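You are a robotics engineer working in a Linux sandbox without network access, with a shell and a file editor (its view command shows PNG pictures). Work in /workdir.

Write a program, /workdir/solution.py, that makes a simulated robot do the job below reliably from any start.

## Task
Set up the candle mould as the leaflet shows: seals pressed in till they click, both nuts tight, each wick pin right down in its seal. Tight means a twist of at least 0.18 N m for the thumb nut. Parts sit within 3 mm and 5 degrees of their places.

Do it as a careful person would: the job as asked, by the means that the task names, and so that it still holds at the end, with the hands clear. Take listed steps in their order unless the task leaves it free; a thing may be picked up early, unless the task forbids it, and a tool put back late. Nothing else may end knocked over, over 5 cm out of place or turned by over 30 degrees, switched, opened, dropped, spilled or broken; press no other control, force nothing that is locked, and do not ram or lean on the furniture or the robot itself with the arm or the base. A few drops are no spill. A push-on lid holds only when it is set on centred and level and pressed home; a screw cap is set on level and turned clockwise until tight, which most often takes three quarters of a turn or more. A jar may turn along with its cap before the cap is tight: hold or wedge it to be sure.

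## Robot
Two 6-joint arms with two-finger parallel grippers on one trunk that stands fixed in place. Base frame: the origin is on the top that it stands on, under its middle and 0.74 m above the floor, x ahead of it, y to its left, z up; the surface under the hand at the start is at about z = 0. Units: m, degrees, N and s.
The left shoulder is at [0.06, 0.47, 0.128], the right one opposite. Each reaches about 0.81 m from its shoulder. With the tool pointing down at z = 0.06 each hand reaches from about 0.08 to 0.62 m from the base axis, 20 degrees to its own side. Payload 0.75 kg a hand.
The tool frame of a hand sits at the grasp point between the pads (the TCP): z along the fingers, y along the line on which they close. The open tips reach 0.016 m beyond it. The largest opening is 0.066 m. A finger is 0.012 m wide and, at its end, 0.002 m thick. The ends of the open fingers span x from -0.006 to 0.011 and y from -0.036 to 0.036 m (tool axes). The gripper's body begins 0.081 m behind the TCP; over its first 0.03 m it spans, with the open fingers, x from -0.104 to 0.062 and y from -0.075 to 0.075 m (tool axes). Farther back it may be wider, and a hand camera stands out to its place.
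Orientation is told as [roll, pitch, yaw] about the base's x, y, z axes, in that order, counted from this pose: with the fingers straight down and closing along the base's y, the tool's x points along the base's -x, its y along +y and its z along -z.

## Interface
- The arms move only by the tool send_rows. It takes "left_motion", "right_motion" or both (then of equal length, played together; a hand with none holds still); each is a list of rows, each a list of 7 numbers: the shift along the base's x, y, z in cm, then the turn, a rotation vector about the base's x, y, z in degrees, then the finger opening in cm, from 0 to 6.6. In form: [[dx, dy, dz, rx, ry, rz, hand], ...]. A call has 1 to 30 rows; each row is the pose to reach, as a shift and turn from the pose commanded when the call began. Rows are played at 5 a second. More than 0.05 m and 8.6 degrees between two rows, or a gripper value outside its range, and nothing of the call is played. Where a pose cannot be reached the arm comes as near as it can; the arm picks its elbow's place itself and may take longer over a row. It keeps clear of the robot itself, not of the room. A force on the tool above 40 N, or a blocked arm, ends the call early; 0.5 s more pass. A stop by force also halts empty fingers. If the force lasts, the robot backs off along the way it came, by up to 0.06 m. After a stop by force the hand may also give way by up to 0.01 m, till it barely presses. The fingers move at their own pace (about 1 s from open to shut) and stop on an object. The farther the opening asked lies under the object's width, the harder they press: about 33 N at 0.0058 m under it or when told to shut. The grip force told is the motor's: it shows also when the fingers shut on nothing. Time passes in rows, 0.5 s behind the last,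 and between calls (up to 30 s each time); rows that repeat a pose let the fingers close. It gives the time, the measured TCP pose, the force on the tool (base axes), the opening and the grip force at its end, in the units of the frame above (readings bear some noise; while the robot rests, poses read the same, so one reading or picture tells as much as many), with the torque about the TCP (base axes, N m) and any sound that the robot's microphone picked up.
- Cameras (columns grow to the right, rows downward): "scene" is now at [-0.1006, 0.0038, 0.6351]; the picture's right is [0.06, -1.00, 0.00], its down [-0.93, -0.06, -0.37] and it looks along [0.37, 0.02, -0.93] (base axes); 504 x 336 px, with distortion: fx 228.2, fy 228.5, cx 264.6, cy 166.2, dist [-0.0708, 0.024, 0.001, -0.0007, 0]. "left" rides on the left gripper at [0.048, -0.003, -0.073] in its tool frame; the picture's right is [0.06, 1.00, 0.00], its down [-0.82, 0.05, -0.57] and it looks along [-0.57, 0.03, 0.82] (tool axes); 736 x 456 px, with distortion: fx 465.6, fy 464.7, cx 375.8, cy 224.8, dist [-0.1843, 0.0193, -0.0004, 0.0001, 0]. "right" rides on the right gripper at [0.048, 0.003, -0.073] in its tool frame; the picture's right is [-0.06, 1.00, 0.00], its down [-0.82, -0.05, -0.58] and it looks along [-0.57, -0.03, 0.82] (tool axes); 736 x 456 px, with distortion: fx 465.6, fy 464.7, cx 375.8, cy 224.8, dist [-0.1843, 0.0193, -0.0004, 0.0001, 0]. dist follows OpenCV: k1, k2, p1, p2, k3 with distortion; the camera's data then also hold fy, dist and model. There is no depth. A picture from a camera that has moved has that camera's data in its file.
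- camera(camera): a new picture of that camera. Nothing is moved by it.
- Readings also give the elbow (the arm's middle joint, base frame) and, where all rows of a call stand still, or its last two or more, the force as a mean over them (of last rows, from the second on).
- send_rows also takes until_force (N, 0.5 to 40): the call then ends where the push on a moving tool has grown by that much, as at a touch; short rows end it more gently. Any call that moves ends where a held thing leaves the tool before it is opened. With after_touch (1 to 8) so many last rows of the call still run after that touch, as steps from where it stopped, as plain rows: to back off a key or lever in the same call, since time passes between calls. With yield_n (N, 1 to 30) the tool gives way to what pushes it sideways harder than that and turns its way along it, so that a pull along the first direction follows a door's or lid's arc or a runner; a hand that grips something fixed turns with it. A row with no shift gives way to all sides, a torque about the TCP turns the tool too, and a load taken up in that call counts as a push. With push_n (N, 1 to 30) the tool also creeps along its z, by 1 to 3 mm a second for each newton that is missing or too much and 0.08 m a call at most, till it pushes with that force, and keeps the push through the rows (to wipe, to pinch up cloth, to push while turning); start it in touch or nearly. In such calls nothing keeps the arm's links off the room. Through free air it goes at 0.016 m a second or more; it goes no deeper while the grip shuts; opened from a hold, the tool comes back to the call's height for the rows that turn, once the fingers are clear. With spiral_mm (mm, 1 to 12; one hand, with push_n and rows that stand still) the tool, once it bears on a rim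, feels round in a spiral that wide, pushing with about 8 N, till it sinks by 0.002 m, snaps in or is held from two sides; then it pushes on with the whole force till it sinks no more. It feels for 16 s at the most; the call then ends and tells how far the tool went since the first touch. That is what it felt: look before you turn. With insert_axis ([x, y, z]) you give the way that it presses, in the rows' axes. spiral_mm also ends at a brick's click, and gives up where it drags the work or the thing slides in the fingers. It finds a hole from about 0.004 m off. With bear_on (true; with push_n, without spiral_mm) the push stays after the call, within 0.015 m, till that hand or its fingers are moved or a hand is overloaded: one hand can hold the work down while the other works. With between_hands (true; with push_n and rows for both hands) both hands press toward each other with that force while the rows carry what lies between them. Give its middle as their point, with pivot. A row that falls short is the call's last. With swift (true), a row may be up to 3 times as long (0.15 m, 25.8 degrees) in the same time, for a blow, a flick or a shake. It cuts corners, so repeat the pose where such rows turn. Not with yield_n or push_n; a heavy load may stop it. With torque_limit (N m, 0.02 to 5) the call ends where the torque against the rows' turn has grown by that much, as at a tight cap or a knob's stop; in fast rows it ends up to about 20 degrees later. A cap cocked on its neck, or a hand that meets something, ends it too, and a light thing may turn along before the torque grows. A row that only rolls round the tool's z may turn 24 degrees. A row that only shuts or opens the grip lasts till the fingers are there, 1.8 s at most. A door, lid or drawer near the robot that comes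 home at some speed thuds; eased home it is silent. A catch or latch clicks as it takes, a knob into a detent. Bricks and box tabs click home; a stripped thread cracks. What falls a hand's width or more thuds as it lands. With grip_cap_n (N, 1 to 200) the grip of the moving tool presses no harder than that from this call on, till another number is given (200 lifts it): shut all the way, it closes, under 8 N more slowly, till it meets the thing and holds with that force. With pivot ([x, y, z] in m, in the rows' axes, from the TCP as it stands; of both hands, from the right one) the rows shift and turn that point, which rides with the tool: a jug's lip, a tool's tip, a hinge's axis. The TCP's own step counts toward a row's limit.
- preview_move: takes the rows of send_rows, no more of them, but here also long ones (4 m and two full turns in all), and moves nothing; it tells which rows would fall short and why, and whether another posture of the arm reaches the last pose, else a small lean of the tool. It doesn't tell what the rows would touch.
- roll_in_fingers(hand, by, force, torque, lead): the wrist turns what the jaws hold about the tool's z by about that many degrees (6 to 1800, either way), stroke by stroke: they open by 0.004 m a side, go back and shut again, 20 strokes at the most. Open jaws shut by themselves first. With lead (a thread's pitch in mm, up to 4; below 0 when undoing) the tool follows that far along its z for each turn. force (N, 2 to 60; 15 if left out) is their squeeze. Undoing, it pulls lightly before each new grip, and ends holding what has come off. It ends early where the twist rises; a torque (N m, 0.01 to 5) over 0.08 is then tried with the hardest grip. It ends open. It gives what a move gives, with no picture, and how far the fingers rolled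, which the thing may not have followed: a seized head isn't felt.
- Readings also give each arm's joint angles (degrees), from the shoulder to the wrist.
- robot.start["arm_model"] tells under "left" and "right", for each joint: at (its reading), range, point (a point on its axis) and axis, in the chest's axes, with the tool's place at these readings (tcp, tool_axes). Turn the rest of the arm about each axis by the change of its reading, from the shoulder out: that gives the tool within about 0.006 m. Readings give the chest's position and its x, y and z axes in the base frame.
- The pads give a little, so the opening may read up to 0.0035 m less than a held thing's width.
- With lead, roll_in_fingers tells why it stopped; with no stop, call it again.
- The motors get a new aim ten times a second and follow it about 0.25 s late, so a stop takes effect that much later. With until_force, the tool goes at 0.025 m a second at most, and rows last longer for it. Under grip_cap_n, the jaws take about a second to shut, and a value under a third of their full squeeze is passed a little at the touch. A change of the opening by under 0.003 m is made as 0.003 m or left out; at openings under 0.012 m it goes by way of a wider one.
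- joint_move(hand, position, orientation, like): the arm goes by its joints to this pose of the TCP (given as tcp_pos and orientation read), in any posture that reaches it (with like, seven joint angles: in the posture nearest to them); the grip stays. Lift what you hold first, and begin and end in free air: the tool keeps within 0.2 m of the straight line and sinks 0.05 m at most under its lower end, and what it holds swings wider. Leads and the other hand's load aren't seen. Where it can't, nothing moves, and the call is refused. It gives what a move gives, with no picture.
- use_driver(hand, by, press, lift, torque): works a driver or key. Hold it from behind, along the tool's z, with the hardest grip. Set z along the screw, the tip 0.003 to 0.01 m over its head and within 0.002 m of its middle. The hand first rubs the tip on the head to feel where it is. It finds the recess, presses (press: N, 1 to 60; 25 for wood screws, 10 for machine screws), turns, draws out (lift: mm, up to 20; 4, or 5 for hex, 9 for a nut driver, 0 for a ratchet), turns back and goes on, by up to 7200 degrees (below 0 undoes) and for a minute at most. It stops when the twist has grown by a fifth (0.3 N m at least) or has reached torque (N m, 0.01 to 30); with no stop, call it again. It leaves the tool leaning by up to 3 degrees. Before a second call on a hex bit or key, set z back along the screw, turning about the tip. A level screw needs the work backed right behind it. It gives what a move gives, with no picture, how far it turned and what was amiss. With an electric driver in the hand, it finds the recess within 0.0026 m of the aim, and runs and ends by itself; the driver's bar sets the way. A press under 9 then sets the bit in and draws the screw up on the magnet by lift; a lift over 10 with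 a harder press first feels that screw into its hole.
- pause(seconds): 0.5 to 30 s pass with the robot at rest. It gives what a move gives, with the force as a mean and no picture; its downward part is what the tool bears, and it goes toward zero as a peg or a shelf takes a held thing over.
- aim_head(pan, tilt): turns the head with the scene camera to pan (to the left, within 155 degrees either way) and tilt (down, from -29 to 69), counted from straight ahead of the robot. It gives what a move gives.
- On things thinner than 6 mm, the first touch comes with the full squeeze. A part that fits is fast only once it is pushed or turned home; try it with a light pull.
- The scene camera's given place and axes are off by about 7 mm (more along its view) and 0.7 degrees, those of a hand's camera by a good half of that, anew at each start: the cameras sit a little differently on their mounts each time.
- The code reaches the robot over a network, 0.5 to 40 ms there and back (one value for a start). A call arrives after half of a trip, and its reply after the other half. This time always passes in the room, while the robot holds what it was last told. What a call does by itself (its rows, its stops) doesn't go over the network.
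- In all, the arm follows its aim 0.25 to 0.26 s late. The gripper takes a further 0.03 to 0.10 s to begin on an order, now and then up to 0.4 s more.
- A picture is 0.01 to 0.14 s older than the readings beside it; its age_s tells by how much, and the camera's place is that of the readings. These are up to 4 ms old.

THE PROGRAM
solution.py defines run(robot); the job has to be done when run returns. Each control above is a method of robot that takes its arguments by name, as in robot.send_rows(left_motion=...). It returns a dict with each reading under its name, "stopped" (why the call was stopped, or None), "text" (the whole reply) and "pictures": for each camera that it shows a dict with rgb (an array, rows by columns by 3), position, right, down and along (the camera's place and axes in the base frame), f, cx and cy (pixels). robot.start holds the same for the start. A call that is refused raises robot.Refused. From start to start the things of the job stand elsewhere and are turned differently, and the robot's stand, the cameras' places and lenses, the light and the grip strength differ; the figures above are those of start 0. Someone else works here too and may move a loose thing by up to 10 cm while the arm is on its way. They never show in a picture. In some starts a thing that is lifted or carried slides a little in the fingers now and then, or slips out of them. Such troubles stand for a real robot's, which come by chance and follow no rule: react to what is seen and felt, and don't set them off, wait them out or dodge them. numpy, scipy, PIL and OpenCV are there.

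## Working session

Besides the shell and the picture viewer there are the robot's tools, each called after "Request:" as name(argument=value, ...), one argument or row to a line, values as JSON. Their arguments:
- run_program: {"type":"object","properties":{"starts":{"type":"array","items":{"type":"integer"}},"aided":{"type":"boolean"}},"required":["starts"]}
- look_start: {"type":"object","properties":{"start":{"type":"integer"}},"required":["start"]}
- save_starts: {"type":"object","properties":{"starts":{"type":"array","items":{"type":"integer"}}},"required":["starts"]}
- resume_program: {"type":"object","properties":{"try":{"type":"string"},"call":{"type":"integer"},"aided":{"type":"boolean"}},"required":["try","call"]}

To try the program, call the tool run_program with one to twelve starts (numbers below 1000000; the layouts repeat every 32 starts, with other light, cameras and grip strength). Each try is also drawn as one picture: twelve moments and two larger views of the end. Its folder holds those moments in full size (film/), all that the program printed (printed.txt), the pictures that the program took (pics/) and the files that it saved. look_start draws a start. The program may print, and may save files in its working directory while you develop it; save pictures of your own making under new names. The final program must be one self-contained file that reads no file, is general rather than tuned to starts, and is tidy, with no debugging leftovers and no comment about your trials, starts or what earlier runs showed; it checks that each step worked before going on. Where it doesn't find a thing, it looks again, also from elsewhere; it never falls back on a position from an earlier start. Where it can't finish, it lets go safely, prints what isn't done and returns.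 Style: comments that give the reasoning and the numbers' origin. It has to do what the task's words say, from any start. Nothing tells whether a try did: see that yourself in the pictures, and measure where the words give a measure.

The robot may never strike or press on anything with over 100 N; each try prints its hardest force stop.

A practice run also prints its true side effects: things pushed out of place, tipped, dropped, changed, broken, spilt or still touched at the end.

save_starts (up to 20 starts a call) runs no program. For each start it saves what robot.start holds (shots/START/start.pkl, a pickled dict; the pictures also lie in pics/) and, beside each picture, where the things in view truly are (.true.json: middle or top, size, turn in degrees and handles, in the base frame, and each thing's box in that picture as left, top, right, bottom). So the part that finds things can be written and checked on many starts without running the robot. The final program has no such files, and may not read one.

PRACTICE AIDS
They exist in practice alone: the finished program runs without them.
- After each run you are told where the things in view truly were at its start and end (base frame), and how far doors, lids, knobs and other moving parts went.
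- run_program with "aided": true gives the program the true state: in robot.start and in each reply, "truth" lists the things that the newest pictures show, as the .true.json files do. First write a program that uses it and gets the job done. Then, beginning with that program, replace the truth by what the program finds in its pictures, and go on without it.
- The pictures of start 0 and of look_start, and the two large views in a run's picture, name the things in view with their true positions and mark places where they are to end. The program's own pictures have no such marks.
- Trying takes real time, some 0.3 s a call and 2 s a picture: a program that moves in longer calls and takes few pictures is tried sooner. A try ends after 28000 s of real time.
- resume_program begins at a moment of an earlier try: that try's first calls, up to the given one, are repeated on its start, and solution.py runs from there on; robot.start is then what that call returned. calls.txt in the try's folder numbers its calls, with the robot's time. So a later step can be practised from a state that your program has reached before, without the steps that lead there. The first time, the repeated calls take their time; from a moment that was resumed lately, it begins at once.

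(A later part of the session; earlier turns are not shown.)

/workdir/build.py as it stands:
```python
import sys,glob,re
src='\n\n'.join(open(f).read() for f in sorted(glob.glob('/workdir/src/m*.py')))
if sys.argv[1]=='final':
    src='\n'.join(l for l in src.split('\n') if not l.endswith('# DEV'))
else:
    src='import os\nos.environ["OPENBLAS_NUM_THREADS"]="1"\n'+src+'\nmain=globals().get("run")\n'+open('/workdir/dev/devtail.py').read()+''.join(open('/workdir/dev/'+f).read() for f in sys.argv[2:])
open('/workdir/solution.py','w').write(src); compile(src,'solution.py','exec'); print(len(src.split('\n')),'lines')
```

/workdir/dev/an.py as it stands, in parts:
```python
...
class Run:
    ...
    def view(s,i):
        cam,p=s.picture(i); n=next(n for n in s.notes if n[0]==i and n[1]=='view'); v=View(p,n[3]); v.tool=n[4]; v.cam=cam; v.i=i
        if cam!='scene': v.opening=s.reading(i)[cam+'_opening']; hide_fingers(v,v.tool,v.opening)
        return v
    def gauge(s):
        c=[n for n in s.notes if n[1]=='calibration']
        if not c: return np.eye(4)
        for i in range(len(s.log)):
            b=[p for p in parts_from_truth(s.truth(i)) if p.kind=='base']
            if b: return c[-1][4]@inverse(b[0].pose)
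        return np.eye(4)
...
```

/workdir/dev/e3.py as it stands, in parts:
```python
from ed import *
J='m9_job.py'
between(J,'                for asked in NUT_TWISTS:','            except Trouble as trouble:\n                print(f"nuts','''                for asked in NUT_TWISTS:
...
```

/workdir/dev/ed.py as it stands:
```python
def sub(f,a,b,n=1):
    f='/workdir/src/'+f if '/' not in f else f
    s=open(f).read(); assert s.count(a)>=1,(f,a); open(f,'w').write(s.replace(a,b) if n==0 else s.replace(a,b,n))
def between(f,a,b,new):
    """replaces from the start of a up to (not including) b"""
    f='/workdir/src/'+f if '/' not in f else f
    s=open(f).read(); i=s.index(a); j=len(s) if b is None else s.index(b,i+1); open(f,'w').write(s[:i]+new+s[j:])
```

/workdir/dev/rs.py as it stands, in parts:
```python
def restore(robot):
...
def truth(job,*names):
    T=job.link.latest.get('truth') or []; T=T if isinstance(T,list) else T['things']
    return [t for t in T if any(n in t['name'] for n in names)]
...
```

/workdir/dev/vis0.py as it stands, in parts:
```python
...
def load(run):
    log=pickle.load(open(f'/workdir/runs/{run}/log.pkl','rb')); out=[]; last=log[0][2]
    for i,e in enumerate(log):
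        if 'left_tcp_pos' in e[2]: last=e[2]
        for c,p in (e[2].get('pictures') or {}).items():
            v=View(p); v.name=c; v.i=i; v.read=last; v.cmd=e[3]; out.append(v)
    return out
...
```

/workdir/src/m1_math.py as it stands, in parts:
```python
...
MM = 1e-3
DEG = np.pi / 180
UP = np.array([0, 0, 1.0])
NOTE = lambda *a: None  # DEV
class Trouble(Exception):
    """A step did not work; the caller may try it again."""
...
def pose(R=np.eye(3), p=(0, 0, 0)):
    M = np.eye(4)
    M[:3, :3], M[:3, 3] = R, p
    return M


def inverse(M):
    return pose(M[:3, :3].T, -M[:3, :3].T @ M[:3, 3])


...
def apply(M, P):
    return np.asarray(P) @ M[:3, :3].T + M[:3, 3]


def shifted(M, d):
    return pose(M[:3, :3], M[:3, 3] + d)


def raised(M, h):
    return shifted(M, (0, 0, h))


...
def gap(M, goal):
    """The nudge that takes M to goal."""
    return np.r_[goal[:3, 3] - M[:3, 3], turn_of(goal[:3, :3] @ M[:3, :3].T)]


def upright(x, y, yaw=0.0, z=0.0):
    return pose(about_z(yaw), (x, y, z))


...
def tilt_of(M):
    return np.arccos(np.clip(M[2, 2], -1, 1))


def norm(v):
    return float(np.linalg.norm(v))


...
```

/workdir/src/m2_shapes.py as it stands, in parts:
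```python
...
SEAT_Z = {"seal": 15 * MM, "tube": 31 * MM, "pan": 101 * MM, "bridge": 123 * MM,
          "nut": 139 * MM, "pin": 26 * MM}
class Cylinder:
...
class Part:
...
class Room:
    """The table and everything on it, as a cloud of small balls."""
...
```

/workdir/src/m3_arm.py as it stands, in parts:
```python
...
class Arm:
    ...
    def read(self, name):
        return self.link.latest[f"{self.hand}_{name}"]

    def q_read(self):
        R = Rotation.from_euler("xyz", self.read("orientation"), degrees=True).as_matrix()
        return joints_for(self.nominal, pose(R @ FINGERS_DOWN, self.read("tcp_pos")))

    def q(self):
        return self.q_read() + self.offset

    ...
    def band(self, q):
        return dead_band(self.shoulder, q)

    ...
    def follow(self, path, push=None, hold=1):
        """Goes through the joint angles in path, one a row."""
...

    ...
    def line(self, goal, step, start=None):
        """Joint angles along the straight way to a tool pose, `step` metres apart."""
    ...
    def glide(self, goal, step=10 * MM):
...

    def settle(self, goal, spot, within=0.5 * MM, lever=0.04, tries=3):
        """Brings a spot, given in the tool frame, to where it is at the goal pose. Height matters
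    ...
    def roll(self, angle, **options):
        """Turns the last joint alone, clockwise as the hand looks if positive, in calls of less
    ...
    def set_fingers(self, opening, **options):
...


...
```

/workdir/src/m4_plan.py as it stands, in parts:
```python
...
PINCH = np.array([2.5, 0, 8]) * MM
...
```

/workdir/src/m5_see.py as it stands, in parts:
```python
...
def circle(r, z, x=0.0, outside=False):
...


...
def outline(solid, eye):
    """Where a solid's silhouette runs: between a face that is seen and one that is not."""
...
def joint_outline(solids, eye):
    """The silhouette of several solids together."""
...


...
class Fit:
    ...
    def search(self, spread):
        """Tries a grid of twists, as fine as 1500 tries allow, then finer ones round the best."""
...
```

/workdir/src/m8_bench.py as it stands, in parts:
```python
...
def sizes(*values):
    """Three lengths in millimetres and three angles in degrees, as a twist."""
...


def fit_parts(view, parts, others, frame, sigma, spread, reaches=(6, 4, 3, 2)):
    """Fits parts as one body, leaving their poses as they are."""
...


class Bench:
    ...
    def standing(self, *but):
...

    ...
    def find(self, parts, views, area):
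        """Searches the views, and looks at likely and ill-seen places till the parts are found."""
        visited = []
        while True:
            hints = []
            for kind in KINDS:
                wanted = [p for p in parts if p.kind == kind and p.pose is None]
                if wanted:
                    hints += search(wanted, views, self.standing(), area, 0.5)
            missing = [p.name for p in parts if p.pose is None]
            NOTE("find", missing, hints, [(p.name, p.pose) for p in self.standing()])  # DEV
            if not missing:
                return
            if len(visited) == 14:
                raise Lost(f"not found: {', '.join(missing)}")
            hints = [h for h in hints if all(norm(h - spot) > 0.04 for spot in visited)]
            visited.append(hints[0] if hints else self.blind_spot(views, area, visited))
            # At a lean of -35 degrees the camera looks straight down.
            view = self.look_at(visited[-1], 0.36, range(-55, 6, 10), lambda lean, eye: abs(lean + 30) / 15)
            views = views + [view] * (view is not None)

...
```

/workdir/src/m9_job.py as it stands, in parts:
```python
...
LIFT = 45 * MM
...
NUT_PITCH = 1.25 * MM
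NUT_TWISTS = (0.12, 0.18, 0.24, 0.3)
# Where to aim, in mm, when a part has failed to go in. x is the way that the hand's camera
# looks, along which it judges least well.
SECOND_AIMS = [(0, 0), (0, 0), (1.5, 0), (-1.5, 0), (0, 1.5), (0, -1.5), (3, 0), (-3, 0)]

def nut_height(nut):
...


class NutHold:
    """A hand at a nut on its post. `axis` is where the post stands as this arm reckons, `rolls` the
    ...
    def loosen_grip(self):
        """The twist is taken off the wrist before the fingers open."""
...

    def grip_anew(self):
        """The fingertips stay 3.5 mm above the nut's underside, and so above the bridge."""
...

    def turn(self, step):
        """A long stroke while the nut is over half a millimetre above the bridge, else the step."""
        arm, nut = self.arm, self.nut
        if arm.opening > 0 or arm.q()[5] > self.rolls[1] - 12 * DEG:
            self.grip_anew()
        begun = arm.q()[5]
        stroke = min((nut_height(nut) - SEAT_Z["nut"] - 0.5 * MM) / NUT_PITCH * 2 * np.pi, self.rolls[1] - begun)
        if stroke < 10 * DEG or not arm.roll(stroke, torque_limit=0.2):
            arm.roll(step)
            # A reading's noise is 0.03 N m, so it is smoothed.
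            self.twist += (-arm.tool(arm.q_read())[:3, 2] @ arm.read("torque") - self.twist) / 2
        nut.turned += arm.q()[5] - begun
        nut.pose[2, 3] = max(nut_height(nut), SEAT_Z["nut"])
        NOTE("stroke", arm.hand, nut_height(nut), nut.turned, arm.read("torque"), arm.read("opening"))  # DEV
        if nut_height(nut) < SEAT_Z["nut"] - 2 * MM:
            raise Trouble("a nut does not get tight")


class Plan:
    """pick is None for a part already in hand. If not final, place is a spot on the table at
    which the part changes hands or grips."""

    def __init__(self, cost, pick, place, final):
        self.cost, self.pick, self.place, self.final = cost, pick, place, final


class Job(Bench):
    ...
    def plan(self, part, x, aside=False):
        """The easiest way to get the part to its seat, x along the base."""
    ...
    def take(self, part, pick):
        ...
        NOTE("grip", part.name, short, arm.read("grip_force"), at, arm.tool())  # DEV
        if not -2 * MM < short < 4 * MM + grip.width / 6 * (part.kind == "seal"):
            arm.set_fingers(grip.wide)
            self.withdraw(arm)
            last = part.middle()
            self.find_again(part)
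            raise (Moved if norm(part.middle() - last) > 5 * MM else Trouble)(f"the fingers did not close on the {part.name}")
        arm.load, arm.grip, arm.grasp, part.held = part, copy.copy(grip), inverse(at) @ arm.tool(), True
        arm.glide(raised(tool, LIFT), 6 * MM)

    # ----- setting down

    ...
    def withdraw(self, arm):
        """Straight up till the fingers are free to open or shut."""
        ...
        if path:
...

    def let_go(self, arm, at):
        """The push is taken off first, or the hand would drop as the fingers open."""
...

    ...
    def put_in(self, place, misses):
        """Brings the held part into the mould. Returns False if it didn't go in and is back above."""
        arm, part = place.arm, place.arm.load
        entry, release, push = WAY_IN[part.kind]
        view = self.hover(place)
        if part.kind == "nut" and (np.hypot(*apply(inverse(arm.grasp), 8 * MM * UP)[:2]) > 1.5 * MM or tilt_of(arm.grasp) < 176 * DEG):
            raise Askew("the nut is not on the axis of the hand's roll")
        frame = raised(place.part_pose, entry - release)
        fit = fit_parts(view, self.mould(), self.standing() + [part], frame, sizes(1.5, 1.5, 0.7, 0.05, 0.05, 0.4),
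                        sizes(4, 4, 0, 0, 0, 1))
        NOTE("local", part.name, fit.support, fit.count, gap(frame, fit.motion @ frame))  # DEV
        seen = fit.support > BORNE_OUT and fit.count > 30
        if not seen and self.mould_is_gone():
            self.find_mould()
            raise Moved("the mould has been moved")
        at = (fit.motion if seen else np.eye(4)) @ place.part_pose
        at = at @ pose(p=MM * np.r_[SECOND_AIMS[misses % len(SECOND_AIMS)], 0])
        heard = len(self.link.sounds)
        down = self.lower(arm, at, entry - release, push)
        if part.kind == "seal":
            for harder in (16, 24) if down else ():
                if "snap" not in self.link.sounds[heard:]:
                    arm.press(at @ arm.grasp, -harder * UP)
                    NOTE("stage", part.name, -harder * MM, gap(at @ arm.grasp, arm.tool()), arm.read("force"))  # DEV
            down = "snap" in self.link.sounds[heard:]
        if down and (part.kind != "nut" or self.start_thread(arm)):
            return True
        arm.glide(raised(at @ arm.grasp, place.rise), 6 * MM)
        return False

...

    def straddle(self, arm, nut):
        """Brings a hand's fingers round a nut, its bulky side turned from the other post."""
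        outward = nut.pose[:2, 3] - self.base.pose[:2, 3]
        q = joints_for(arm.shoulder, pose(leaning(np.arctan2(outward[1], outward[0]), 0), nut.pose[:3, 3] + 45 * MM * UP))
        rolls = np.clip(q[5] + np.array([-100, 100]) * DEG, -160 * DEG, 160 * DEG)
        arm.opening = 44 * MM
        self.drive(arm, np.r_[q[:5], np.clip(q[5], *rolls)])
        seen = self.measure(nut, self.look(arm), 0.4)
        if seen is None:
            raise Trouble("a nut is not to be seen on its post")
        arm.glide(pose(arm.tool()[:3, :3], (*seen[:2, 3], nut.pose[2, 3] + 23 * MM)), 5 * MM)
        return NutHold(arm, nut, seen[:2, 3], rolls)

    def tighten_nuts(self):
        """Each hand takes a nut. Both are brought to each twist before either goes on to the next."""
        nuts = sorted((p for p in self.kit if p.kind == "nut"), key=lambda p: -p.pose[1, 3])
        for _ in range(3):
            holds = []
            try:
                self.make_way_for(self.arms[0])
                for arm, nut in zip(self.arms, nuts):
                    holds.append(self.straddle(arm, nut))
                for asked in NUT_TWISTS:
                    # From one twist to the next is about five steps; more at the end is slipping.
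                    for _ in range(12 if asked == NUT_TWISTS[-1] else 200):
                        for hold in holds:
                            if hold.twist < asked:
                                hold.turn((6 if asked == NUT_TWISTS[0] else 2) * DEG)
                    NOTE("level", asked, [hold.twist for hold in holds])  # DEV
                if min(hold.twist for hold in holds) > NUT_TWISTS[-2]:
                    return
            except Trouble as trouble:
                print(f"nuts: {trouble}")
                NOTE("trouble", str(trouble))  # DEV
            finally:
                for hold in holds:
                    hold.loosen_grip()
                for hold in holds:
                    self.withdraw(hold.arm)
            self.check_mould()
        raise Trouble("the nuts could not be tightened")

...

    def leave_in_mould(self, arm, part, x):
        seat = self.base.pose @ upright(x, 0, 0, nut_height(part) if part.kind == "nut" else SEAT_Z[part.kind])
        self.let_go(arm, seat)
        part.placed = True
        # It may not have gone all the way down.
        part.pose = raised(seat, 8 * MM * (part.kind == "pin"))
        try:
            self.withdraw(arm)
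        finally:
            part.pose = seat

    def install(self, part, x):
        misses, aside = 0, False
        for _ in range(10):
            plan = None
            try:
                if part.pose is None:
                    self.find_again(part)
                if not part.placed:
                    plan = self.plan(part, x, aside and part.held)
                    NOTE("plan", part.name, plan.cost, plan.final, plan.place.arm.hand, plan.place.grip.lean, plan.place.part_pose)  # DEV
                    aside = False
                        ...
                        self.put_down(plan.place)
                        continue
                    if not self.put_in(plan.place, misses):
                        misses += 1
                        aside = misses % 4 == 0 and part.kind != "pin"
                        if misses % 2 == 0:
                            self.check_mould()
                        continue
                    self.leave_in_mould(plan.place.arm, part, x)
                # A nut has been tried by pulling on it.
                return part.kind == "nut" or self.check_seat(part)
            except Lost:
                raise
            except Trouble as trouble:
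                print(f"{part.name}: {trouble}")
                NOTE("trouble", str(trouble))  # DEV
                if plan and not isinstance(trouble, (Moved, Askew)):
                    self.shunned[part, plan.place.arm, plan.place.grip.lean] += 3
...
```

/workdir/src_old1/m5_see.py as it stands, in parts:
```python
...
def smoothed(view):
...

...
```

```bash
cd /workdir/dev && cat mk.py rs.py x13.py; cat ed.py; cat lib.py | head -30; sed -n 820,830p ../runs/031_start2/calls.txt | cut -c1-150
```

```text
# mk.py RUN CALL : state for resume
from ds import *
r=Run(sys.argv[1]); call=int(sys.argv[2]); cal=[n for n in r.notes if n[1]=='calibration'][-1]; G=r.gauge()
S={'cal':cal[3],'base0':cal[4],'G':G}
n=[n for n in r.notes if n[1]=='view' and n[2]=='scene' and n[0]>cal[0]][0]; p=r.log[n[0]][2]['pictures']['scene']
raw=pose(Rotation.from_matrix(np.array([p[k] for k in('right','down','along')]).T).as_matrix(),p['position'])
later=[m for m in r.notes if m[1]=='view' and m[2]=='scene' and m[0]>n[0]]
if later:
    p=r.log[later[0][0]][2]['pictures']['scene']; S['head']=inverse(pose(Rotation.from_matrix(np.array([p[k] for k in('right','down','along')]).T).as_matrix(),p['position']))@later[0][3]
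else: S['head']=np.eye(4)
f=[n for n in r.notes if n[1]=='find' and not n[2]][0]; known=[[name,at] for name,at in f[4]]
pins=np.array([at[:2,3] for name,at in known if name=='pin']); al=np.linalg.svd(pins-pins.mean(0))[2][0]; known.append(['block',upright(*pins.mean(0),np.arctan2(al[1],al[0]))])
# follow each thing through the truth
for i in range(f[0],call+1):
    T=[t for t in r.truth(i) if t['name'] in NAMES]
    for name in {t['name'] for t in T}:
        P=Part(*NAMES[name]); mine=[k for k in known if k[0]==P.name]; ts=[t for t in T if t['name']==name]
        ats=[G@upright(*t['centre'][:2],t['yaw']*DEG,t['centre'][2]-P.height/2 if t['foot_top_z'][0]>.006 else t['foot_top_z'][0]) for t in ts]
        best=min(itertools.permutations(range(len(mine)),len(ats)),key=lambda pm:sum(norm(mine[j][1][:3,3]-a[:3,3])**.5 for j,a in zip(pm,ats)))
        for j,a in zip(best,ats): mine[j][1]=a
B=[at for name,at in known if name=='base'][0]
for k in known:
    kind=k[0].split()[-1]; L=inverse(B)@k[1]; k.append(False)
    if kind in SEAT_Z and abs(L[1,3])<4*MM and abs(L[0,3])<.11 and -2*MM<L[2,3]-SEAT_Z[kind]<9*MM:
        x=min([0] if kind in('pan','bridge') else list(SOCKET_X)+[-POST_X,POST_X],key=lambda x:abs(x-L[0,3]))
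        k[1]=B@upright(x,0,0,SEAT_Z[kind] if kind!='nut' else L[2,3]); k[2]=True
S['things']=known; pickle.dump(S,open('/workdir/dev/state.pkl','wb'))
for k in known: print(k[0],(k[1][:3,3]/MM).round(),k[2],end='; ')

def restore(robot):
    if 'left_tcp_pos' not in robot.start: robot.start=robot.pause(seconds=.5)
    S=pickle.load(open('/workdir/dev/state.pkl','rb')); job=Job(robot); job.G=S['G']
    for a,(o,s,m) in zip(job.arms,S['cal']): a.offset,a.shoulder,a.mount=o,s,m; a.opening=min(a.read('opening'),OPEN) if a.read('grip_force')<10 else 0
    for name,at,placed in S['things']:
        p=next(p for p in [job.base,job.leaflet,job.block]+job.kit if p.name==name and p.pose is None); p.pose,p.placed=at,placed
    job.head_mount=S['head']; x,y=S['base0'][:2,3]
    job.area=(np.abs(TABLE[..., 0] - x) < 0.36) & (np.abs(TABLE[..., 1] - y) < 0.53)
    job.neighbours=[Box((-200, 300), (-800, -515), (0, 110)).balls(0.02) + (x, y, 0, 0)]
    NOTE("calibration",[],S['cal'],S['base0'])
    return job
def truth(job,*names):
    T=job.link.latest.get('truth') or []; T=T if isinstance(T,list) else T['things']
    return [t for t in T if any(n in t['name'] for n in names)]
def say(job,arm,tag,*names):
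    print(tag,'T%.2f o%.1f q%.0f'%(arm.read('torque')[2],arm.read('opening')/MM,arm.q_read()[5]/DEG),job.link.latest.get('heard',''),' | '.join('%d,%d,%d t%d y%d'%(*(np.array(t['centre'])*1000).round(),t['tilt'],t['yaw']) for t in truth(job,*names)))

def main(robot):
    job=restore(robot)
    for a in job.arms: a.take_charge()
    for n,x in zip([p for p in job.kit if p.kind=='nut'],(-POST_X,POST_X)):
        n.pose=job.base.pose@upright(x,0,0,NUT_SNUG); n.placed=True; n.turned=2016*DEG
    job.tighten_nuts()
    job.leave_nuts()
    for n in job.kit:
        if n.kind=='nut': n.pose[2,3]=SEAT_Z['nut']
    job.step('pin')
    job.clear_hands()
def sub(f,a,b,n=1):
    f='/workdir/src/'+f if '/' not in f else f
    s=open(f).read(); assert s.count(a)>=1,(f,a); open(f,'w').write(s.replace(a,b) if n==0 else s.replace(a,b,n))
def between(f,a,b,new):
    """replaces from the start of a up to (not including) b"""
    f='/workdir/src/'+f if '/' not in f else f
    s=open(f).read(); i=s.index(a); j=len(s) if b is None else s.index(b,i+1); open(f,'w').write(s[:i]+new+s[j:])
import glob,sys,json,pickle
sys.path.insert(0,'/workdir')
for f in sorted(glob.glob('/workdir/src/m*.py')): exec(compile(open(f).read(),f,'exec'))
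np.set_printoptions(linewidth=200,suppress=True,precision=2)
from sheet import sheet
820 1285.5 s send_rows
821 1287.2 s send_rows
822 1289.0 s send_rows
823 1290.7 s send_rows
824 1292.0 s send_rows
825 1294.0 s send_rows
826 1296.1 s pause
827 1300.8 s send_rows
828 1301.5 s send_rows
829 1302.2 s joint_move
830 1302.2 s camera
```

```bash
cd /workdir && cp -r src src_old7 && cd dev && python3 - <<'E'
from ed import *
between('m5_see.py','        knurl = outline(Cylinder(13.3','    if part.kind == "pin":','''        knurl = joint_outline([Cylinder(13.65 * MM, 5.5 * MM, 15 * MM), Cylinder(13.3 * MM, 15 * MM, part.height)], eye)
        return [("yellow", knurl[::2]), ("any", knurl[1::2]), ("any", circle(13.3 * MM, part.height)[::2]),
                ("any" if part.held or part.placed else "dark", circle(4.24 * MM, part.height))]
''')
E
cat > x14.py <<'E'

def main(robot):
    rows=np.array([[ 0.18,-0.02,1.48,-0.33,-1.65,-0.3,0.],[ 0.18,-0.03,2.04,-0.25,-1.68,-0.17,0.],[ 0.17,-0.03,2.6,-0.17,-1.71,-0.03,0.],[ 0.17,-0.03,3.17,-0.09,-1.74,0.11,0.],[ 0.17,-0.04,3.73,-0.,-1.77,0.25,0.],[ 0.17,-0.04,4.29,0.08,-1.8,0.38,0.]])
    last=np.zeros(7)
    for row in rows:
        d=row-last; last=row
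        R=robot.send_rows(left_motion=[d.tolist()]*2)
        T=R['truth'] if isinstance(R['truth'],list) else R['truth']['things']
        print(np.round(np.array(R['left_tcp_pos'])*1000,1),R['left_orientation'],R['left_force'],R['left_torque'],R['left_opening'],[(t['centre'],t['tilt'],t['yaw']) for t in T if 'pin' in t['name'] and t['centre'][1]>.27])
    robot.camera(camera='left')
E
cd .. && python3 build.py dev x14.py; cat dev/nc.py
```

```text
2277 lines
from an import *
import os
data=[]
for d in sorted(glob.glob('/workdir/runs/031_*')):
    r=Run(os.path.basename(d)); G=r.gauge()
    for n in r.notes:
        if n[1]=='measure' and n[2]=='nut' and n[4]>.5:
            v=r.view(n[0]); v.cues={k:v.cues[k] for k in('any','dark','yellow')}
            T=[t for t in r.truth(n[0]) if t['name']=='thumb nut']; t=min(T,key=lambda t:norm(apply(G,t['centre'])-n[6][:3,3]))
            data.append((v,n[6],apply(G,t['centre'])-8*MM*UP,t['centre'][2]>.1))
print(len(data))
for v,at,true,post in data:
    out=[]
    # centre of the top from hole and rim on the plane z = true top
    p=pose(p=np.r_[at[:2,3],true[2] if post else 0.])
    if post: continue
    def radial(r,z,cue,sel=None,frame=p):
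        rows=carried(np.vstack([circle(r,z)]),frame); rows=rows[v.shows(rows[:,:3])]
        if sel is not None: rows=rows[sel(rows)]
        f=Fit(v,[(cue,rows)],frame,sizes(3,3,0,0,0,0)+1e-6,sizes(2,2,0,0,0,0),(4,3,2)); 
        scale=norm(frame[:3,3]+z*UP-v.pose[:3,3])/v.focal[0]
        return f.motion@frame,r/MM+np.average(f.left,weights=f.w)*scale/MM,f.support
    c,rt,s1=radial(13.3*MM,16*MM,'any'); c2,rh,s2=radial(4.2*MM,16*MM,'dark',frame=c)
    eye=v.pose[:3,3]; near=lambda rows:((rows[:,:2]-c[:2,3])@(eye-c[:3,3])[:2])>.4*.0135*norm((eye-c[:3,3])[:2])
    a=(eye-c[:3,3]); el=np.arctan2(a[2],norm(a[:2]))/DEG; u=-a[:2]/norm(a[:2])
    e=(c[:2,3]-true[:2])/MM
    print('dist %.0f elev %.0f rtop %.2f (%.2f) rhole %.2f (%.2f) hole-rim %s err along %.1f across %.1f | old along %.1f z %.1f'%(norm(a)/MM,el,rt,s1,rh,s2,((c2-c)[:2,3]/MM).round(2),e@u,np.cross(u,e),(at[:2,3]-true[:2])@u/MM,at[2,3]/MM))
```

Request:
resume_program(
  try="031_start2",
  call=824,
  aided=true,
)

```text
start 2: the program ran to its end; ended at 1298 s after 7 calls; force stops 0; side effects: mould pin is still touched; picture: runs/032_start2/film.png
truly, at the start (base frame, m): small mould tube middle [0.159, 0.336, 0.038], turned -17.0 degrees; medium mould tube middle [0.187, 0.211, 0.038], turned -103.0 degrees; large mould tube middle [0.321, 0.467, 0.038], turned -119.0 degrees; pouring pan middle [0.147, -0.234, 0.011], turned -27.0 degrees; wick bridge middle [0.316, -0.24, 0.008], turned -84.0 degrees; wick pin middle [0.435, 0.335, 0.072], turned -90.0 degrees; wick pin middle [0.436, 0.29, 0.072], turned -90.0 degrees; wick pin middle [0.436, 0.245, 0.072], turned -90.0 degrees; small seal middle [0.295, 0.215, 0.014], turned 10.0 degrees; medium seal middle [0.359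, 0.382, 0.014], turned 72.0 degrees; large seal middle [0.163, 0.113, 0.014], turned -10.0 degrees; thumb nut middle [0.375, -0.143, 0.008], turned 120.0 degrees; thumb nut middle [0.436, -0.34, 0.008], turned -2.0 degrees; mould base middle [0.305, 0.02, 0.076], turned -90.0 degrees; mould leaflet middle [0.581, 0.062, 0.133], turned -91.0 degrees
truly, at the end (base frame, m): small mould tube middle [0.304, 0.076, 0.069], turned -36.0 degrees; medium mould tube middle [0.304, 0.026, 0.069], turned -103.0 degrees; large mould tube middle [0.305, -0.03, 0.069], turned 175.0 degrees; pouring pan middle [0.304, 0.02, 0.112], turned -90.0 degrees; wick bridge middle [0.304, 0.019, 0.131], turned -90.0 degrees; wick pin middle [0.305, -0.031, 0.092], turned -115.0 degrees; wick pin middle [0.436, 0.29, 0.072], turned -99.0 degrees; wick pin middle [0.436, 0.245, 0.072], turned -90.0 degrees; small seal middle [0.304, 0.076, 0.029], turned -153.0 degrees; medium seal middle [0.305, 0.027, 0.029], turned -7.0 degrees; large seal middle [0.305, -0.03, 0.029], turned 49.0 degrees; thumb nut middle [0.305, -0.078, 0.147], turned 60.0 degrees; thumb nut middle [0.304, 0.118, 0.147], turned -25.0 degrees; grooved post middle [0.255, -0.511, 0.055], turned 90.0 degrees; mould leaflet middle [0.581, 0.062, 0.133], turned -91.0 degrees; grooved post middle [0.255, -0.557, 0.055], turned 90.0 degrees
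[428.4 294.6 116.7] [1.1, 55.8, 60.8] [-0.3, -3.2, -14.3] [-0.09, -0.39, 0.35] 0.0123 [([0.437, 0.289, 0.072], 1, -91.0)]
[428.6 294.7 117.1] [1.2, 55.1, 60.3] [-4.0, -2.6, -21.4] [-0.01, -0.6, 0.36] 0.0123 [([0.437, 0.289, 0.072], 1, -91.0)]
[428.3 295.2 118.2] [2.2, 55.1, 61.2] [1.1, -2.9, -23.6] [0.01, -0.56, 0.29] 0.0126 [([0.437, 0.289, 0.072], 1, -94.0)]
[428.1 295.  119. ] [2.5, 55.0, 61.3] [5.5, -2.7, -25.7] [-0.03, -0.52, 0.25] 0.0126 [([0.437, 0.289, 0.072], 1, -95.0)]
[429.7 296.  126.7] [3.3, 55.2, 62.7] [9.5, -1.9, -22.1] [0.14, -0.37, 0.14] 0.0123 [([0.437, 0.289, 0.072], 1, -99.0)]
[429.2 296.5 129.8] [4.7, 55.1, 64.1] [9.9, -3.0, -25.5] [0.18, -0.39, 0.26] 0.0123 [([0.436, 0.29, 0.072], 1, -99.0)]
real 9 cpu 3 calls 8
```

```bash
cd /workdir/dev && python3 mk.py 031_start2 819 && cat > x14.py <<'E'

def main(robot):
    job=restore(robot); arm=job.arms[0]; arm.opening=0
    L,_=pickle.load(open('/workdir/runs/031_start2/log.pkl','rb'))
    def say(tag):
        print(tag,gap(tool,arm.tool())[:3]/MM,arm.read('force'),[(t['centre'],t['tilt'],t['yaw']) for t in truth(job,'pin') if t['centre'][1]>.27])
    tool=arm.tool(); arm.aim=arm.q_read()+arm.band(arm.q()).mean(0)
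    print(tool[:3,1])
    arm.follow(arm.line(raised(tool,8*MM),4*MM)); say('up')
    for d in [(0,-1.5),(0,1.5),(0,3),(0,-3),(2,0),(-2,0)]:
        y=tool[:3,1]; x=np.cross(y,UP)
        arm.follow(arm.line(shifted(tool,8*MM*UP+MM*(d[0]*x+d[1]*y)),3*MM)); say(d)
E
cd .. && python3 build.py dev rs.py x14.py
```

```text
base [307.  14.   0.] False; leaflet [487.  56.   0.] False; small seal [307.  71.  15.] True; medium seal [307.  22.  15.] True; large seal [306. -36.  15.] True; small tube [307.  71.  31.] True; medium tube [307.  22.  31.] True; large tube [306. -36.  31.] True; pan [307.  14. 101.] True; bridge [307.  14. 123.] True; nut [306. -84. 139.] True; nut [307. 112. 139.] True; pin [306. -36.  26.] True; pin [440. 283.   5.] False; pin [440. 238.   5.] False; block [438. 282.   0.] False; 2296 lines
```

Request:
resume_program(
  try="031_start2",
  call=824,
  aided=true,
)

```text
start 2: the program ran to its end; ended at 1301 s after 7 calls; force stops 0; side effects: mould pin is still touched; picture: runs/033_start2/film.png
truly, at the start (base frame, m): small mould tube middle [0.159, 0.336, 0.038], turned -17.0 degrees; medium mould tube middle [0.187, 0.211, 0.038], turned -103.0 degrees; large mould tube middle [0.321, 0.467, 0.038], turned -119.0 degrees; pouring pan middle [0.147, -0.234, 0.011], turned -27.0 degrees; wick bridge middle [0.316, -0.24, 0.008], turned -84.0 degrees; wick pin middle [0.435, 0.335, 0.072], turned -90.0 degrees; wick pin middle [0.436, 0.29, 0.072], turned -90.0 degrees; wick pin middle [0.436, 0.245, 0.072], turned -90.0 degrees; small seal middle [0.295, 0.215, 0.014], turned 10.0 degrees; medium seal middle [0.359, 0.382, 0.014], turned 72.0 degrees; large seal middle [0.163, 0.113, 0.014], turned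 -10.0 degrees; thumb nut middle [0.375, -0.143, 0.008], turned 120.0 degrees; thumb nut middle [0.436, -0.34, 0.008], turned -2.0 degrees; mould base middle [0.305, 0.02, 0.076], turned -90.0 degrees; mould leaflet middle [0.581, 0.062, 0.133], turned -91.0 degrees
truly, at the end (base frame, m): small mould tube middle [0.304, 0.076, 0.069], turned -36.0 degrees; medium mould tube middle [0.304, 0.026, 0.069], turned -103.0 degrees; large mould tube middle [0.305, -0.03, 0.069], turned 175.0 degrees; pouring pan middle [0.304, 0.02, 0.112], turned -90.0 degrees; wick bridge middle [0.304, 0.019, 0.131], turned -90.0 degrees; wick pin middle [0.305, -0.031, 0.092], turned -115.0 degrees; wick pin middle [0.437, 0.289, 0.072], turned -91.0 degrees; wick pin middle [0.436, 0.245, 0.072], turned -90.0 degrees; small seal middle [0.304, 0.076, 0.029], turned -153.0 degrees; medium seal middle [0.305, 0.027, 0.029], turned -7.0 degrees; large seal middle [0.305, -0.03, 0.029], turned 49.0 degrees; thumb nut middle [0.305, -0.078, 0.147], turned 60.0 degrees; thumb nut middle [0.304, 0.118, 0.147], turned -25.0 degrees; grooved post middle [0.255, -0.511, 0.055], turned 90.0 degrees; mould leaflet middle [0.581, 0.062, 0.133], turned -91.0 degrees; grooved post middle [0.255, -0.557, 0.055], turned 90.0 degrees
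[-0.91  0.42 -0.  ]
up [ 0.11 -0.15  0.25] [-4.9, -2.8, -15.1] [([0.437, 0.289, 0.072], 1, -91.0)]
(0, -1.5) [ 0.17 -0.18  0.34] [-3.3, -1.7, -14.8] [([0.437, 0.289, 0.072], 1, -91.0)]
(0, 1.5) [-0.29  0.01  0.31] [20.0, -3.1, -9.1] [([0.437, 0.289, 0.072], 1, -91.0)]
(0, 3) [-0.84  0.12  0.3 ] [21.4, -5.4, -10.0] [([0.436, 0.29, 0.072], 1, -91.0)]
(0, -3) [-0.36 -0.02  0.53] [-7.2, 0.6, -12.5] [([0.437, 0.289, 0.072], 1, -91.0)]
(2, 0) [-0.36 -0.03  0.63] [3.2, -2.8, -12.9] [([0.437, 0.289, 0.072], 1, -91.0)]
(-2, 0) [-0.4   0.01  0.68] [12.3, -1.9, -10.8] [([0.437, 0.289, 0.072], 1, -91.0)]
real 11 cpu 1 calls 8
```

```bash
cd /workdir/dev && cat > x14.py <<'E'

def main(robot):
    job=restore(robot); arm=job.arms[0]; arm.opening=0
    def say(tag):
        print(tag,gap(tool,arm.tool())[:3]/MM,gap(tool,arm.tool())[3:]/DEG,arm.read('force'),arm.read('opening'),[(t['centre'],t['tilt'],t['yaw']) for t in truth(job,'pin') if t['centre'][1]>.27])
    tool=arm.tool(); arm.aim=arm.q_read()+arm.band(arm.q()).mean(0)
    y=tool[:3,1]; x=np.cross(y,UP)
    arm.set_fingers(30*MM); say('open'); robot.camera(camera='left')
    for d in [(0,0),(0,2),(0,-2),(0,4)]:
        t=shifted(tool,MM*(d[0]*x+d[1]*y))
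        arm.settle(t,PINCH,.5*MM); say(d)
        arm.set_fingers(0); say('shut'); robot.camera(camera='left')
        arm.follow(arm.line(raised(t,8*MM),4*MM)); say('up')
        arm.follow(arm.line(t,4*MM)); say('down')
        arm.set_fingers(30*MM); say('open')
E
cd .. && python3 build.py dev rs.py x14.py
```

```text
2299 lines
```

Request:
resume_program(
  try="031_start2",
  call=824,
  aided=true,
)

```text
start 2: the program ran to its end; ended at 1326 s after 30 calls; force stops 0; side effects: none; picture: runs/034_start2/film.png
truly, at the start (base frame, m): small mould tube middle [0.159, 0.336, 0.038], turned -17.0 degrees; medium mould tube middle [0.187, 0.211, 0.038], turned -103.0 degrees; large mould tube middle [0.321, 0.467, 0.038], turned -119.0 degrees; pouring pan middle [0.147, -0.234, 0.011], turned -27.0 degrees; wick bridge middle [0.316, -0.24, 0.008], turned -84.0 degrees; wick pin middle [0.435, 0.335, 0.072], turned -90.0 degrees; wick pin middle [0.436, 0.29, 0.072], turned -90.0 degrees; wick pin middle [0.436, 0.245, 0.072], turned -90.0 degrees; small seal middle [0.295, 0.215, 0.014], turned 10.0 degrees; medium seal middle [0.359, 0.382, 0.014], turned 72.0 degrees; large seal middle [0.163, 0.113, 0.014], turned -10.0 degrees; thumb nut middle [0.375, -0.143, 0.008], turned 120.0 degrees; thumb nut middle [0.436, -0.34, 0.008], turned -2.0 degrees; mould base middle [0.305, 0.02, 0.076], turned -90.0 degrees; mould leaflet middle [0.581, 0.062, 0.133], turned -91.0 degrees
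truly, at the end (base frame, m): small mould tube middle [0.304, 0.076, 0.069], turned -36.0 degrees; medium mould tube middle [0.304, 0.026, 0.069], turned -103.0 degrees; large mould tube middle [0.305, -0.03, 0.069], turned 175.0 degrees; pouring pan middle [0.304, 0.02, 0.112], turned -90.0 degrees; wick bridge middle [0.304, 0.019, 0.131], turned -90.0 degrees; wick pin middle [0.305, -0.031, 0.092], turned -115.0 degrees; wick pin middle [0.434, 0.29, 0.072], turned -106.0 degrees; wick pin middle [0.436, 0.245, 0.072], turned -90.0 degrees; small seal middle [0.304, 0.076, 0.029], turned -153.0 degrees; medium seal middle [0.305, 0.027, 0.029], turned -7.0 degrees; large seal middle [0.305, -0.03, 0.029], turned 49.0 degrees; thumb nut middle [0.305, -0.078, 0.147], turned 60.0 degrees; thumb nut middle [0.304, 0.118, 0.147], turned -25.0 degrees; grooved post middle [0.255, -0.511, 0.055], turned 90.0 degrees; mould leaflet middle [0.581, 0.062, 0.133], turned -91.0 degrees; grooved post middle [0.255, -0.557, 0.055], turned 90.0 degrees
open [-0.03  0.17 -0.22] [0.18 0.17 0.05] [-2.9, -1.0, 0.5] 0.0304 [([0.434, 0.29, 0.072], 1, -112.0)]
(0, 0) [-0.03  0.17 -0.22] [0.18 0.17 0.05] [-2.9, -1.0, 0.5] 0.0304 [([0.434, 0.29, 0.072], 1, -112.0)]
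shut [-0.12  0.17 -0.22] [0.18 0.17 0.05] [-2.8, -0.8, 0.7] 0.0126 [([0.435, 0.29, 0.072], 1, -112.0)]
up [-0.08  0.17  3.45] [ 0.13  0.59 -0.22] [2.0, -0.1, -7.5] 0.0126 [([0.435, 0.289, 0.076], 1, -112.0)]
down [-0.14  0.06  0.29] [0.22 0.27 0.07] [8.9, 0.2, 0.5] 0.0126 [([0.435, 0.289, 0.072], 1, -111.0)]
open [-0.12  0.09  0.3 ] [0.16 0.12 0.14] [3.0, 1.1, -0.4] 0.0304 [([0.435, 0.289, 0.072], 1, -111.0)]
(0, 2) [-1.66  0.46  0.07] [-0.17  0.06 -0.19] [-2.3, -0.8, -2.5] 0.0304 [([0.435, 0.289, 0.072], 1, -111.0)]
shut [-1.57  0.57  0.27] [-0.2   0.01 -0.21] [-3.3, 0.2, -0.3] 0.0126 [([0.434, 0.289, 0.072], 1, -111.0)]
up [-2.04  0.77  5.57] [-0.05 -0.06 -0.06] [5.8, -0.9, -6.6] 0.0126 [([0.434, 0.29, 0.077], 1, -111.0)]
down [-1.83  1.16 -0.01] [-0.54 -0.06  0.06] [0.3, 0.1, 8.3] 0.0126 [([0.434, 0.29, 0.071], 1, -111.0)]
open [-2.26  1.32 -3.23] [0.04 0.23 0.01] [0.8, 0.2, 4.0] 0.0304 [([0.434, 0.289, 0.072], 1, -111.0)]
(0, -2) [ 1.23 -0.86 -1.49] [-0.11 -0.01 -0.11] [-2.1, -1.0, 1.1] 0.0304 [([0.434, 0.289, 0.072], 1, -111.0)]
shut [ 0.31 -0.53 -1.84] [ 0.16  0.61 -0.05] [-2.0, 0.5, 1.7] 0.0123 [([0.436, 0.289, 0.072], 1, -109.0)]
up [ 0.7  -0.57  4.3 ] [ 0.08  1.04 -0.15] [-0.8, 0.1, -7.8] 0.0123 [([0.436, 0.289, 0.078], 1, -108.0)]
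down [ 0.65 -0.58 -1.92] [-0.01  1.22 -0.05] [-0.2, 1.7, 4.3] 0.0123 [([0.436, 0.289, 0.072], 1, -106.0)]
open [ 1.87 -0.65 -3.22] [-0.01  0.44  0.  ] [3.5, 0.2, 2.9] 0.0304 [([0.435, 0.289, 0.072], 2, -106.0)]
(0, 4) [-3.55  1.85 -0.38] [-0.11 -0.31  0.27] [7.5, 0.6, -4.2] 0.0304 [([0.435, 0.289, 0.072], 2, -106.0)]
shut [-3.09  1.74 -0.28] [-0.05 -0.65  0.21] [6.7, -0.2, 0.8] 0.0123 [([0.434, 0.29, 0.072], 2, -106.0)]
up [-2.99  2.16  7.57] [-0.21 -0.64 -0.2 ] [1.2, -0.2, -6.3] 0.0123 [([0.434, 0.29, 0.08], 1, -106.0)]
down [-2.52  1.85 -0.07] [-0.19 -0.49 -0.08] [2.1, 1.4, 3.6] 0.0123 [([0.434, 0.29, 0.072], 1, -106.0)]
open [-2.5   1.92 -1.61] [-0.09 -0.29 -0.12] [-0.5, 0.6, 3.6] 0.0304 [([0.434, 0.29, 0.072], 1, -106.0)]
real 45 cpu 1 calls 31
```

```bash
cd /workdir/dev && python3 - <<'E'
from ed import *
f='m9_job.py'
sub(f,'SECOND_AIMS = [(0, 0), (0, 0), (1.5, 0), (-1.5, 0), (0, 1.5), (0, -1.5), (3, 0), (-3, 0)]',
 'SECOND_AIMS = [(0, 0), (0, 0), (1.2, 0), (-1.2, 0), (0, 0), (0, 1.2), (0, -1.2), (2.5, 0), (-2.5, 0)]')
between(f,'    def turn(self, step):','class Plan:','''    def turn(self, angle, **options):
        """Turns by the angle, or as far as the wrist goes. Returns False if it was stopped."""
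        arm, nut = self.arm, self.nut
        if arm.opening > 0 or arm.q()[5] > self.rolls[1] - 12 * DEG:
            self.grip_anew()
        begun = arm.q()[5]
        free = arm.roll(min(angle, self.rolls[1] - begun), **options)
        nut.turned += arm.q()[5] - begun
        nut.pose[2, 3] = max(nut_height(nut), SEAT_Z["nut"])
        NOTE("stroke", arm.hand, nut_height(nut), nut.turned, arm.read("torque"), arm.read("opening"))  # DEV
        if nut_height(nut) < SEAT_Z["nut"] - 2 * MM:
            raise Trouble("a nut does not get tight")
        return free

    def run_down(self, above):
        """One long stroke toward a height above the bridge. Returns False if the nut is there
        already or meets resistance."""
        way = (nut_height(self.nut) - SEAT_Z["nut"] - above) / NUT_PITCH * 2 * np.pi
        return way > 10 * DEG and self.turn(way, torque_limit=0.2)

    def tighten(self, step):
        if not self.run_down(0.3 * MM):
            self.turn(step)
            # A reading's noise is 0.03 N m, so it is smoothed.
            self.twist += (-self.arm.tool(self.arm.q_read())[:3, 2] @ self.arm.read("torque") - self.twist) / 2


''')
sub(f,'hold.turn((6 if','hold.tighten((6 if')
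sub(f,'''        arm.glide(raised(tool, LIFT), 6 * MM)

    # ----- setting down''','''        # A pin may wedge in its block, and a new grip frees it. So whatever stands in something
        # is drawn out in steps, each a pull of under 20 N.
        for height in (10 * MM, 21 * MM, 32 * MM) if before[2, 3] > 2 * MM else ():
            arm.glide(raised(tool, height), 4 * MM)
            if arm.tool()[2, 3] < tool[2, 3] + height - 7.5 * MM:
                self.let_go(arm, part.pose)
                self.withdraw(arm)
                raise Trouble(f"the {part.name} sticks")
        arm.glide(raised(tool, LIFT), 6 * MM)

    # ----- setting down''')
sub(f,'[:2]) > 1.5 * MM or tilt_of(arm.grasp) < 176 * DEG)','[:2]) > 2 * MM or tilt_of(arm.grasp) < 176 * DEG)')
between(f,'    def leave_in_mould(','    def install(','''    def leave_in_mould(self, arm, part, x):
        """A nut is first run down to near the bridge: with the other hand away, the wrist has its
        whole range for that."""
        seat = self.base.pose @ upright(x, 0, 0, nut_height(part) if part.kind == "nut" else SEAT_Z[part.kind])
        hold = NutHold(arm, part, (arm.tool() @ inverse(arm.grasp))[:2, 3], (-WIDEST_ROLL, WIDEST_ROLL))
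        self.let_go(arm, seat)
        part.placed = True
        try:
            while part.kind == "nut" and hold.run_down(0.8 * MM):
                pass
        finally:
            hold.loosen_grip()
            # A pin may not have gone all the way down.
            self.withdraw(arm, Room([], [part.balls + (*seat[:3, 3], 0) + (0, 0, 8 * MM, 0)]))

''')
E
grep -n "160 \* DEG\|165 \* DEG\|withdraw" ../src/m9_job.py
```

```text
215:            self.withdraw(arm)
226:                self.withdraw(arm)
304:    def withdraw(self, arm):
321:        self.withdraw(place.arm)
362:        angle = min(120 * DEG, 165 * DEG - arm.aim[5])
381:        rolls = np.clip(q[5] + np.array([-100, 100]) * DEG, -160 * DEG, 160 * DEG)
415:                    self.withdraw(hold.arm)
506:            self.withdraw(arm, Room([], [part.balls + (*seat[:3, 3], 0) + (0, 0, 8 * MM, 0)]))
```

```bash
cd /workdir/dev && python3 - <<'E'
from ed import *
f='m9_job.py'
between(f,'    def leave_in_mould(','    def install(','''    def leave_in_mould(self, arm, part, x):
        seat = self.base.pose @ upright(x, 0, 0, SEAT_Z[part.kind])
        # A pin may not have gone all the way down.
        self.let_go(arm, raised(seat, 8 * MM * (part.kind == "pin")))
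        part.placed = True
        try:
            self.withdraw(arm)
        finally:
            part.pose = seat

''')
sub(f,'''    def straddle(self, arm, nut):''','''    def leave_on_post(self, arm, nut, x):
        """Runs a nut down to near the bridge now, while the other hand is away and the wrist has
        its whole range."""
        hold = NutHold(arm, nut, (arm.tool() @ inverse(arm.grasp))[:2, 3], (-WIDEST_ROLL, WIDEST_ROLL))
        self.let_go(arm, self.base.pose @ upright(x, 0, 0, nut_height(nut)))
        nut.placed = True
        try:
            while hold.run_down(0.8 * MM):
                pass
        finally:
            hold.loosen_grip()
            self.withdraw(arm)

    def straddle(self, arm, nut):''')
sub(f,'-160 * DEG, 160 * DEG)','-WIDEST_ROLL, WIDEST_ROLL)')
sub(f,'NUT_TWISTS = (0.12, 0.18, 0.24, 0.3)\n','NUT_TWISTS = (0.12, 0.18, 0.24, 0.3)\nWIDEST_ROLL = 160 * DEG\n')
sub(f,'                    self.leave_in_mould(plan.place.arm, part, x)\n','                    (self.leave_on_post if part.kind == "nut" else self.leave_in_mould)(plan.place.arm, part, x)\n')
sub(f,'''        misses, aside = 0, False
        for _ in range(10):''','''        misses, aside = 0, False
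        for _ in range(25):''')
sub('m8_bench.py','''                    hints += search(wanted, views, self.standing(), area, 0.5)''','''                    hints += search(wanted, views, self.standing(*[self.block] * (kind == "pin")), area, 0.5)''')
E
cat > nv.py <<'E'
# re-fit nuts of recorded runs with the present model
from an import *
import os
for d in sorted(glob.glob('/workdir/runs/031_*')):
    r=Run(os.path.basename(d)); G=r.gauge(); seen=set()
    for n in r.notes:
        if n[1] in('measure',) and n[2]=='nut' and n[0] not in seen and n[4]>.4:
            seen.add(n[0]); v=r.view(n[0]); p=Part('nut',None,n[7]); p.placed=n[7][2,3]>.1
            T=[t for t in r.truth(n[0]) if t['name']=='thumb nut']; t=min(T,key=lambda t:norm(apply(G,t['centre'])-n[6][:3,3]))
            play=.4 if p.placed else 2
            for spread in (sizes(9, 9, 1.5 * play, 0, 0, 0), np.zeros(6)):
                frame = pose(p=apply(p.pose, p.height * UP))
                fit = fit_parts(v, [p], [], frame, sizes(5, 5, play, 0, 0, 0), spread); p.pose = fit.motion @ p.pose
            true=apply(G,t['centre'])-8*MM*UP; u=true-v.pose[:3,3]; u[2]=0; u/=norm(u); A=np.array([u,np.cross(UP,u),UP])
            print(os.path.basename(d),n[0],p.placed,'old',A@(n[6][:3,3]-true)/MM,'%.2f'%n[4],'new',A@(p.pose[:3,3]-true)/MM,'%.2f'%fit.support)
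E
python3 nv.py
```

```text
031_start10 316 False old [-1.31 -0.57  0.32] 0.83 new [-0.97 -0.53 -0.46] 0.85
031_start10 336 False old [-0.96 -0.66  0.61] 0.86 new [-0.5  -0.63 -0.32] 0.89
031_start10 360 False old [-2.23 -1.34  1.22] 0.79 new [-1.   -1.34  0.07] 0.86
031_start10 381 False old [-0.58 -0.1   0.77] 0.83 new [-0.06 -0.11 -0.32] 0.89
031_start10 411 False old [-0.76 -0.21  1.3 ] 0.77 new [ 0.01 -0.14 -0.24] 0.83
031_start10 453 True old [-1.13  0.52  0.66] 0.69 new [ 3.36  1.   -6.69] 0.46
031_start10 456 True old [-0.13 -0.36  0.07] 0.72 new [ 3.74 -0.45 -6.35] 0.47
031_start11 296 False old [-1.04 -0.69  1.12] 0.82 new [-0.17 -0.74 -0.21] 0.85
031_start11 318 False old [0.7  0.09 1.87] 0.77 new [ 1.03  0.04 -0.42] 0.79
031_start11 338 False old [-1.85 -0.49  1.47] 0.84 new [-0.76 -0.44 -0.27] 0.87
031_start11 360 True old [-1.19 -0.26  1.01] 0.71 new [ 3.69  0.02 -6.73] 0.46
031_start11 363 True old [-0.63 -0.12  0.36] 0.71 new [ 3.32 -0.11 -6.51] 0.48
031_start13 377 False old [-0.6   0.04  1.31] 0.80 new [0.19 0.06 0.03] 0.84
031_start13 400 False old [-0.06  0.21  1.89] 0.76 new [0.09 0.14 0.88] 0.80
031_start13 419 False old [-1.98  0.05  1.13] 0.87 new [-1.07  0.1  -0.26] 0.91
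031_start13 444 False old [-1.69  0.44  0.88] 0.86 new [-0.96  0.42 -0.2 ] 0.91
031_start13 473 False old [-1.75  0.21  1.24] 0.86 new [-0.88  0.21 -0.02] 0.92
031_start13 511 False old [-1.66  0.09  1.17] 0.87 new [-0.78  0.1  -0.1 ] 0.92
031_start15 299 False old [-0.94  0.03  0.82] 0.84 new [-0.25  0.07 -0.35] 0.84
031_start15 324 False old [-1.48 -0.67  1.42] 0.83 new [-0.68 -0.67  0.11] 0.83
031_start15 348 False old [-2.51 -0.02  0.86] 0.84 new [-1.59 -0.01 -0.34] 0.84
031_start15 369 False old [-0.29  0.02  0.86] 0.85 new [ 0.38  0.05 -0.18] 0.88
031_start15 390 True old [-0.89  0.02  0.96] 0.72 new [ 3.21  0.64 -6.41] 0.44
031_start15 393 True old [-0.61 -0.04  0.28] 0.71 new [ 3.2  -0.21 -6.42] 0.47
031_start16 299 False old [-1.32 -0.12  1.35] 0.81 new [-0.65 -0.13  0.23] 0.87
031_start16 318 False old [-1.19 -0.07  1.88] 0.82 new [-0.44  0.01  0.66] 0.87
031_start16 337 False old [-1.5  -0.27  0.87] 0.79 new [-0.9  -0.21 -0.29] 0.86
031_start16 357 True old [-1.58  0.16  0.88] 0.72 new [ 3.08  0.56 -6.6 ] 0.42
031_start16 360 True old [-0.36 -0.26  0.54] 0.72 new [ 3.76 -0.12 -6.62] 0.39
031_start2 318 False old [-1.84  0.73  1.14] 0.85 new [-1.01  0.72 -0.12] 0.89
031_start2 345 False old [-3.58  0.56  1.43] 0.84 new [-2.25  0.56  0.1 ] 0.88
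031_start2 364 False old [-1.89 -0.26  0.79] 0.85 new [-1.05 -0.23 -0.49] 0.91
031_start2 386 True old [-1.06 -0.03  0.78] 0.71 new [ 3.72  0.27 -6.48] 0.43
031_start2 389 True old [-0.91 -0.65  0.64] 0.71 new [ 2.88 -0.8  -6.57] 0.47
031_start6 313 False old [-1.84 -0.66  1.3 ] 0.81 new [-1.34 -0.65  0.3 ] 0.82
031_start6 337 False old [-3.16  0.46  1.53] 0.82 new [-2.02  0.47  0.41] 0.86
031_start6 359 False old [-1.16 -0.3   0.1 ] 0.84 new [-0.33 -0.3  -1.22] 0.89
031_start6 381 True old [-2.1   0.02  0.76] 0.71 new [ 1.94  0.64 -6.7 ] 0.44
031_start6 384 True old [-0.59 -0.37  0.65] 0.69 new [ 4.75 -0.57 -6.84] 0.44
031_start9 311 False old [-0.74  0.24  1.64] 0.77 new [-0.1   0.25  0.53] 0.83
031_start9 336 False old [-1.55 -0.09  2.04] 0.80 new [-0.64 -0.09  0.72] 0.81
031_start9 359 False old [-0.99  0.14  0.93] 0.86 new [-0.25  0.15 -0.29] 0.92
031_start9 381 True old [-0.62  0.51  0.45] 0.69 new [ 3.36  1.15 -6.47] 0.45
031_start9 384 True old [-1.03  0.06  0.26] 0.70 new [ 2.31  0.14 -6.23] 0.47
```

```bash
cd /workdir && python3 build.py dev
```

```text
2297 lines
```

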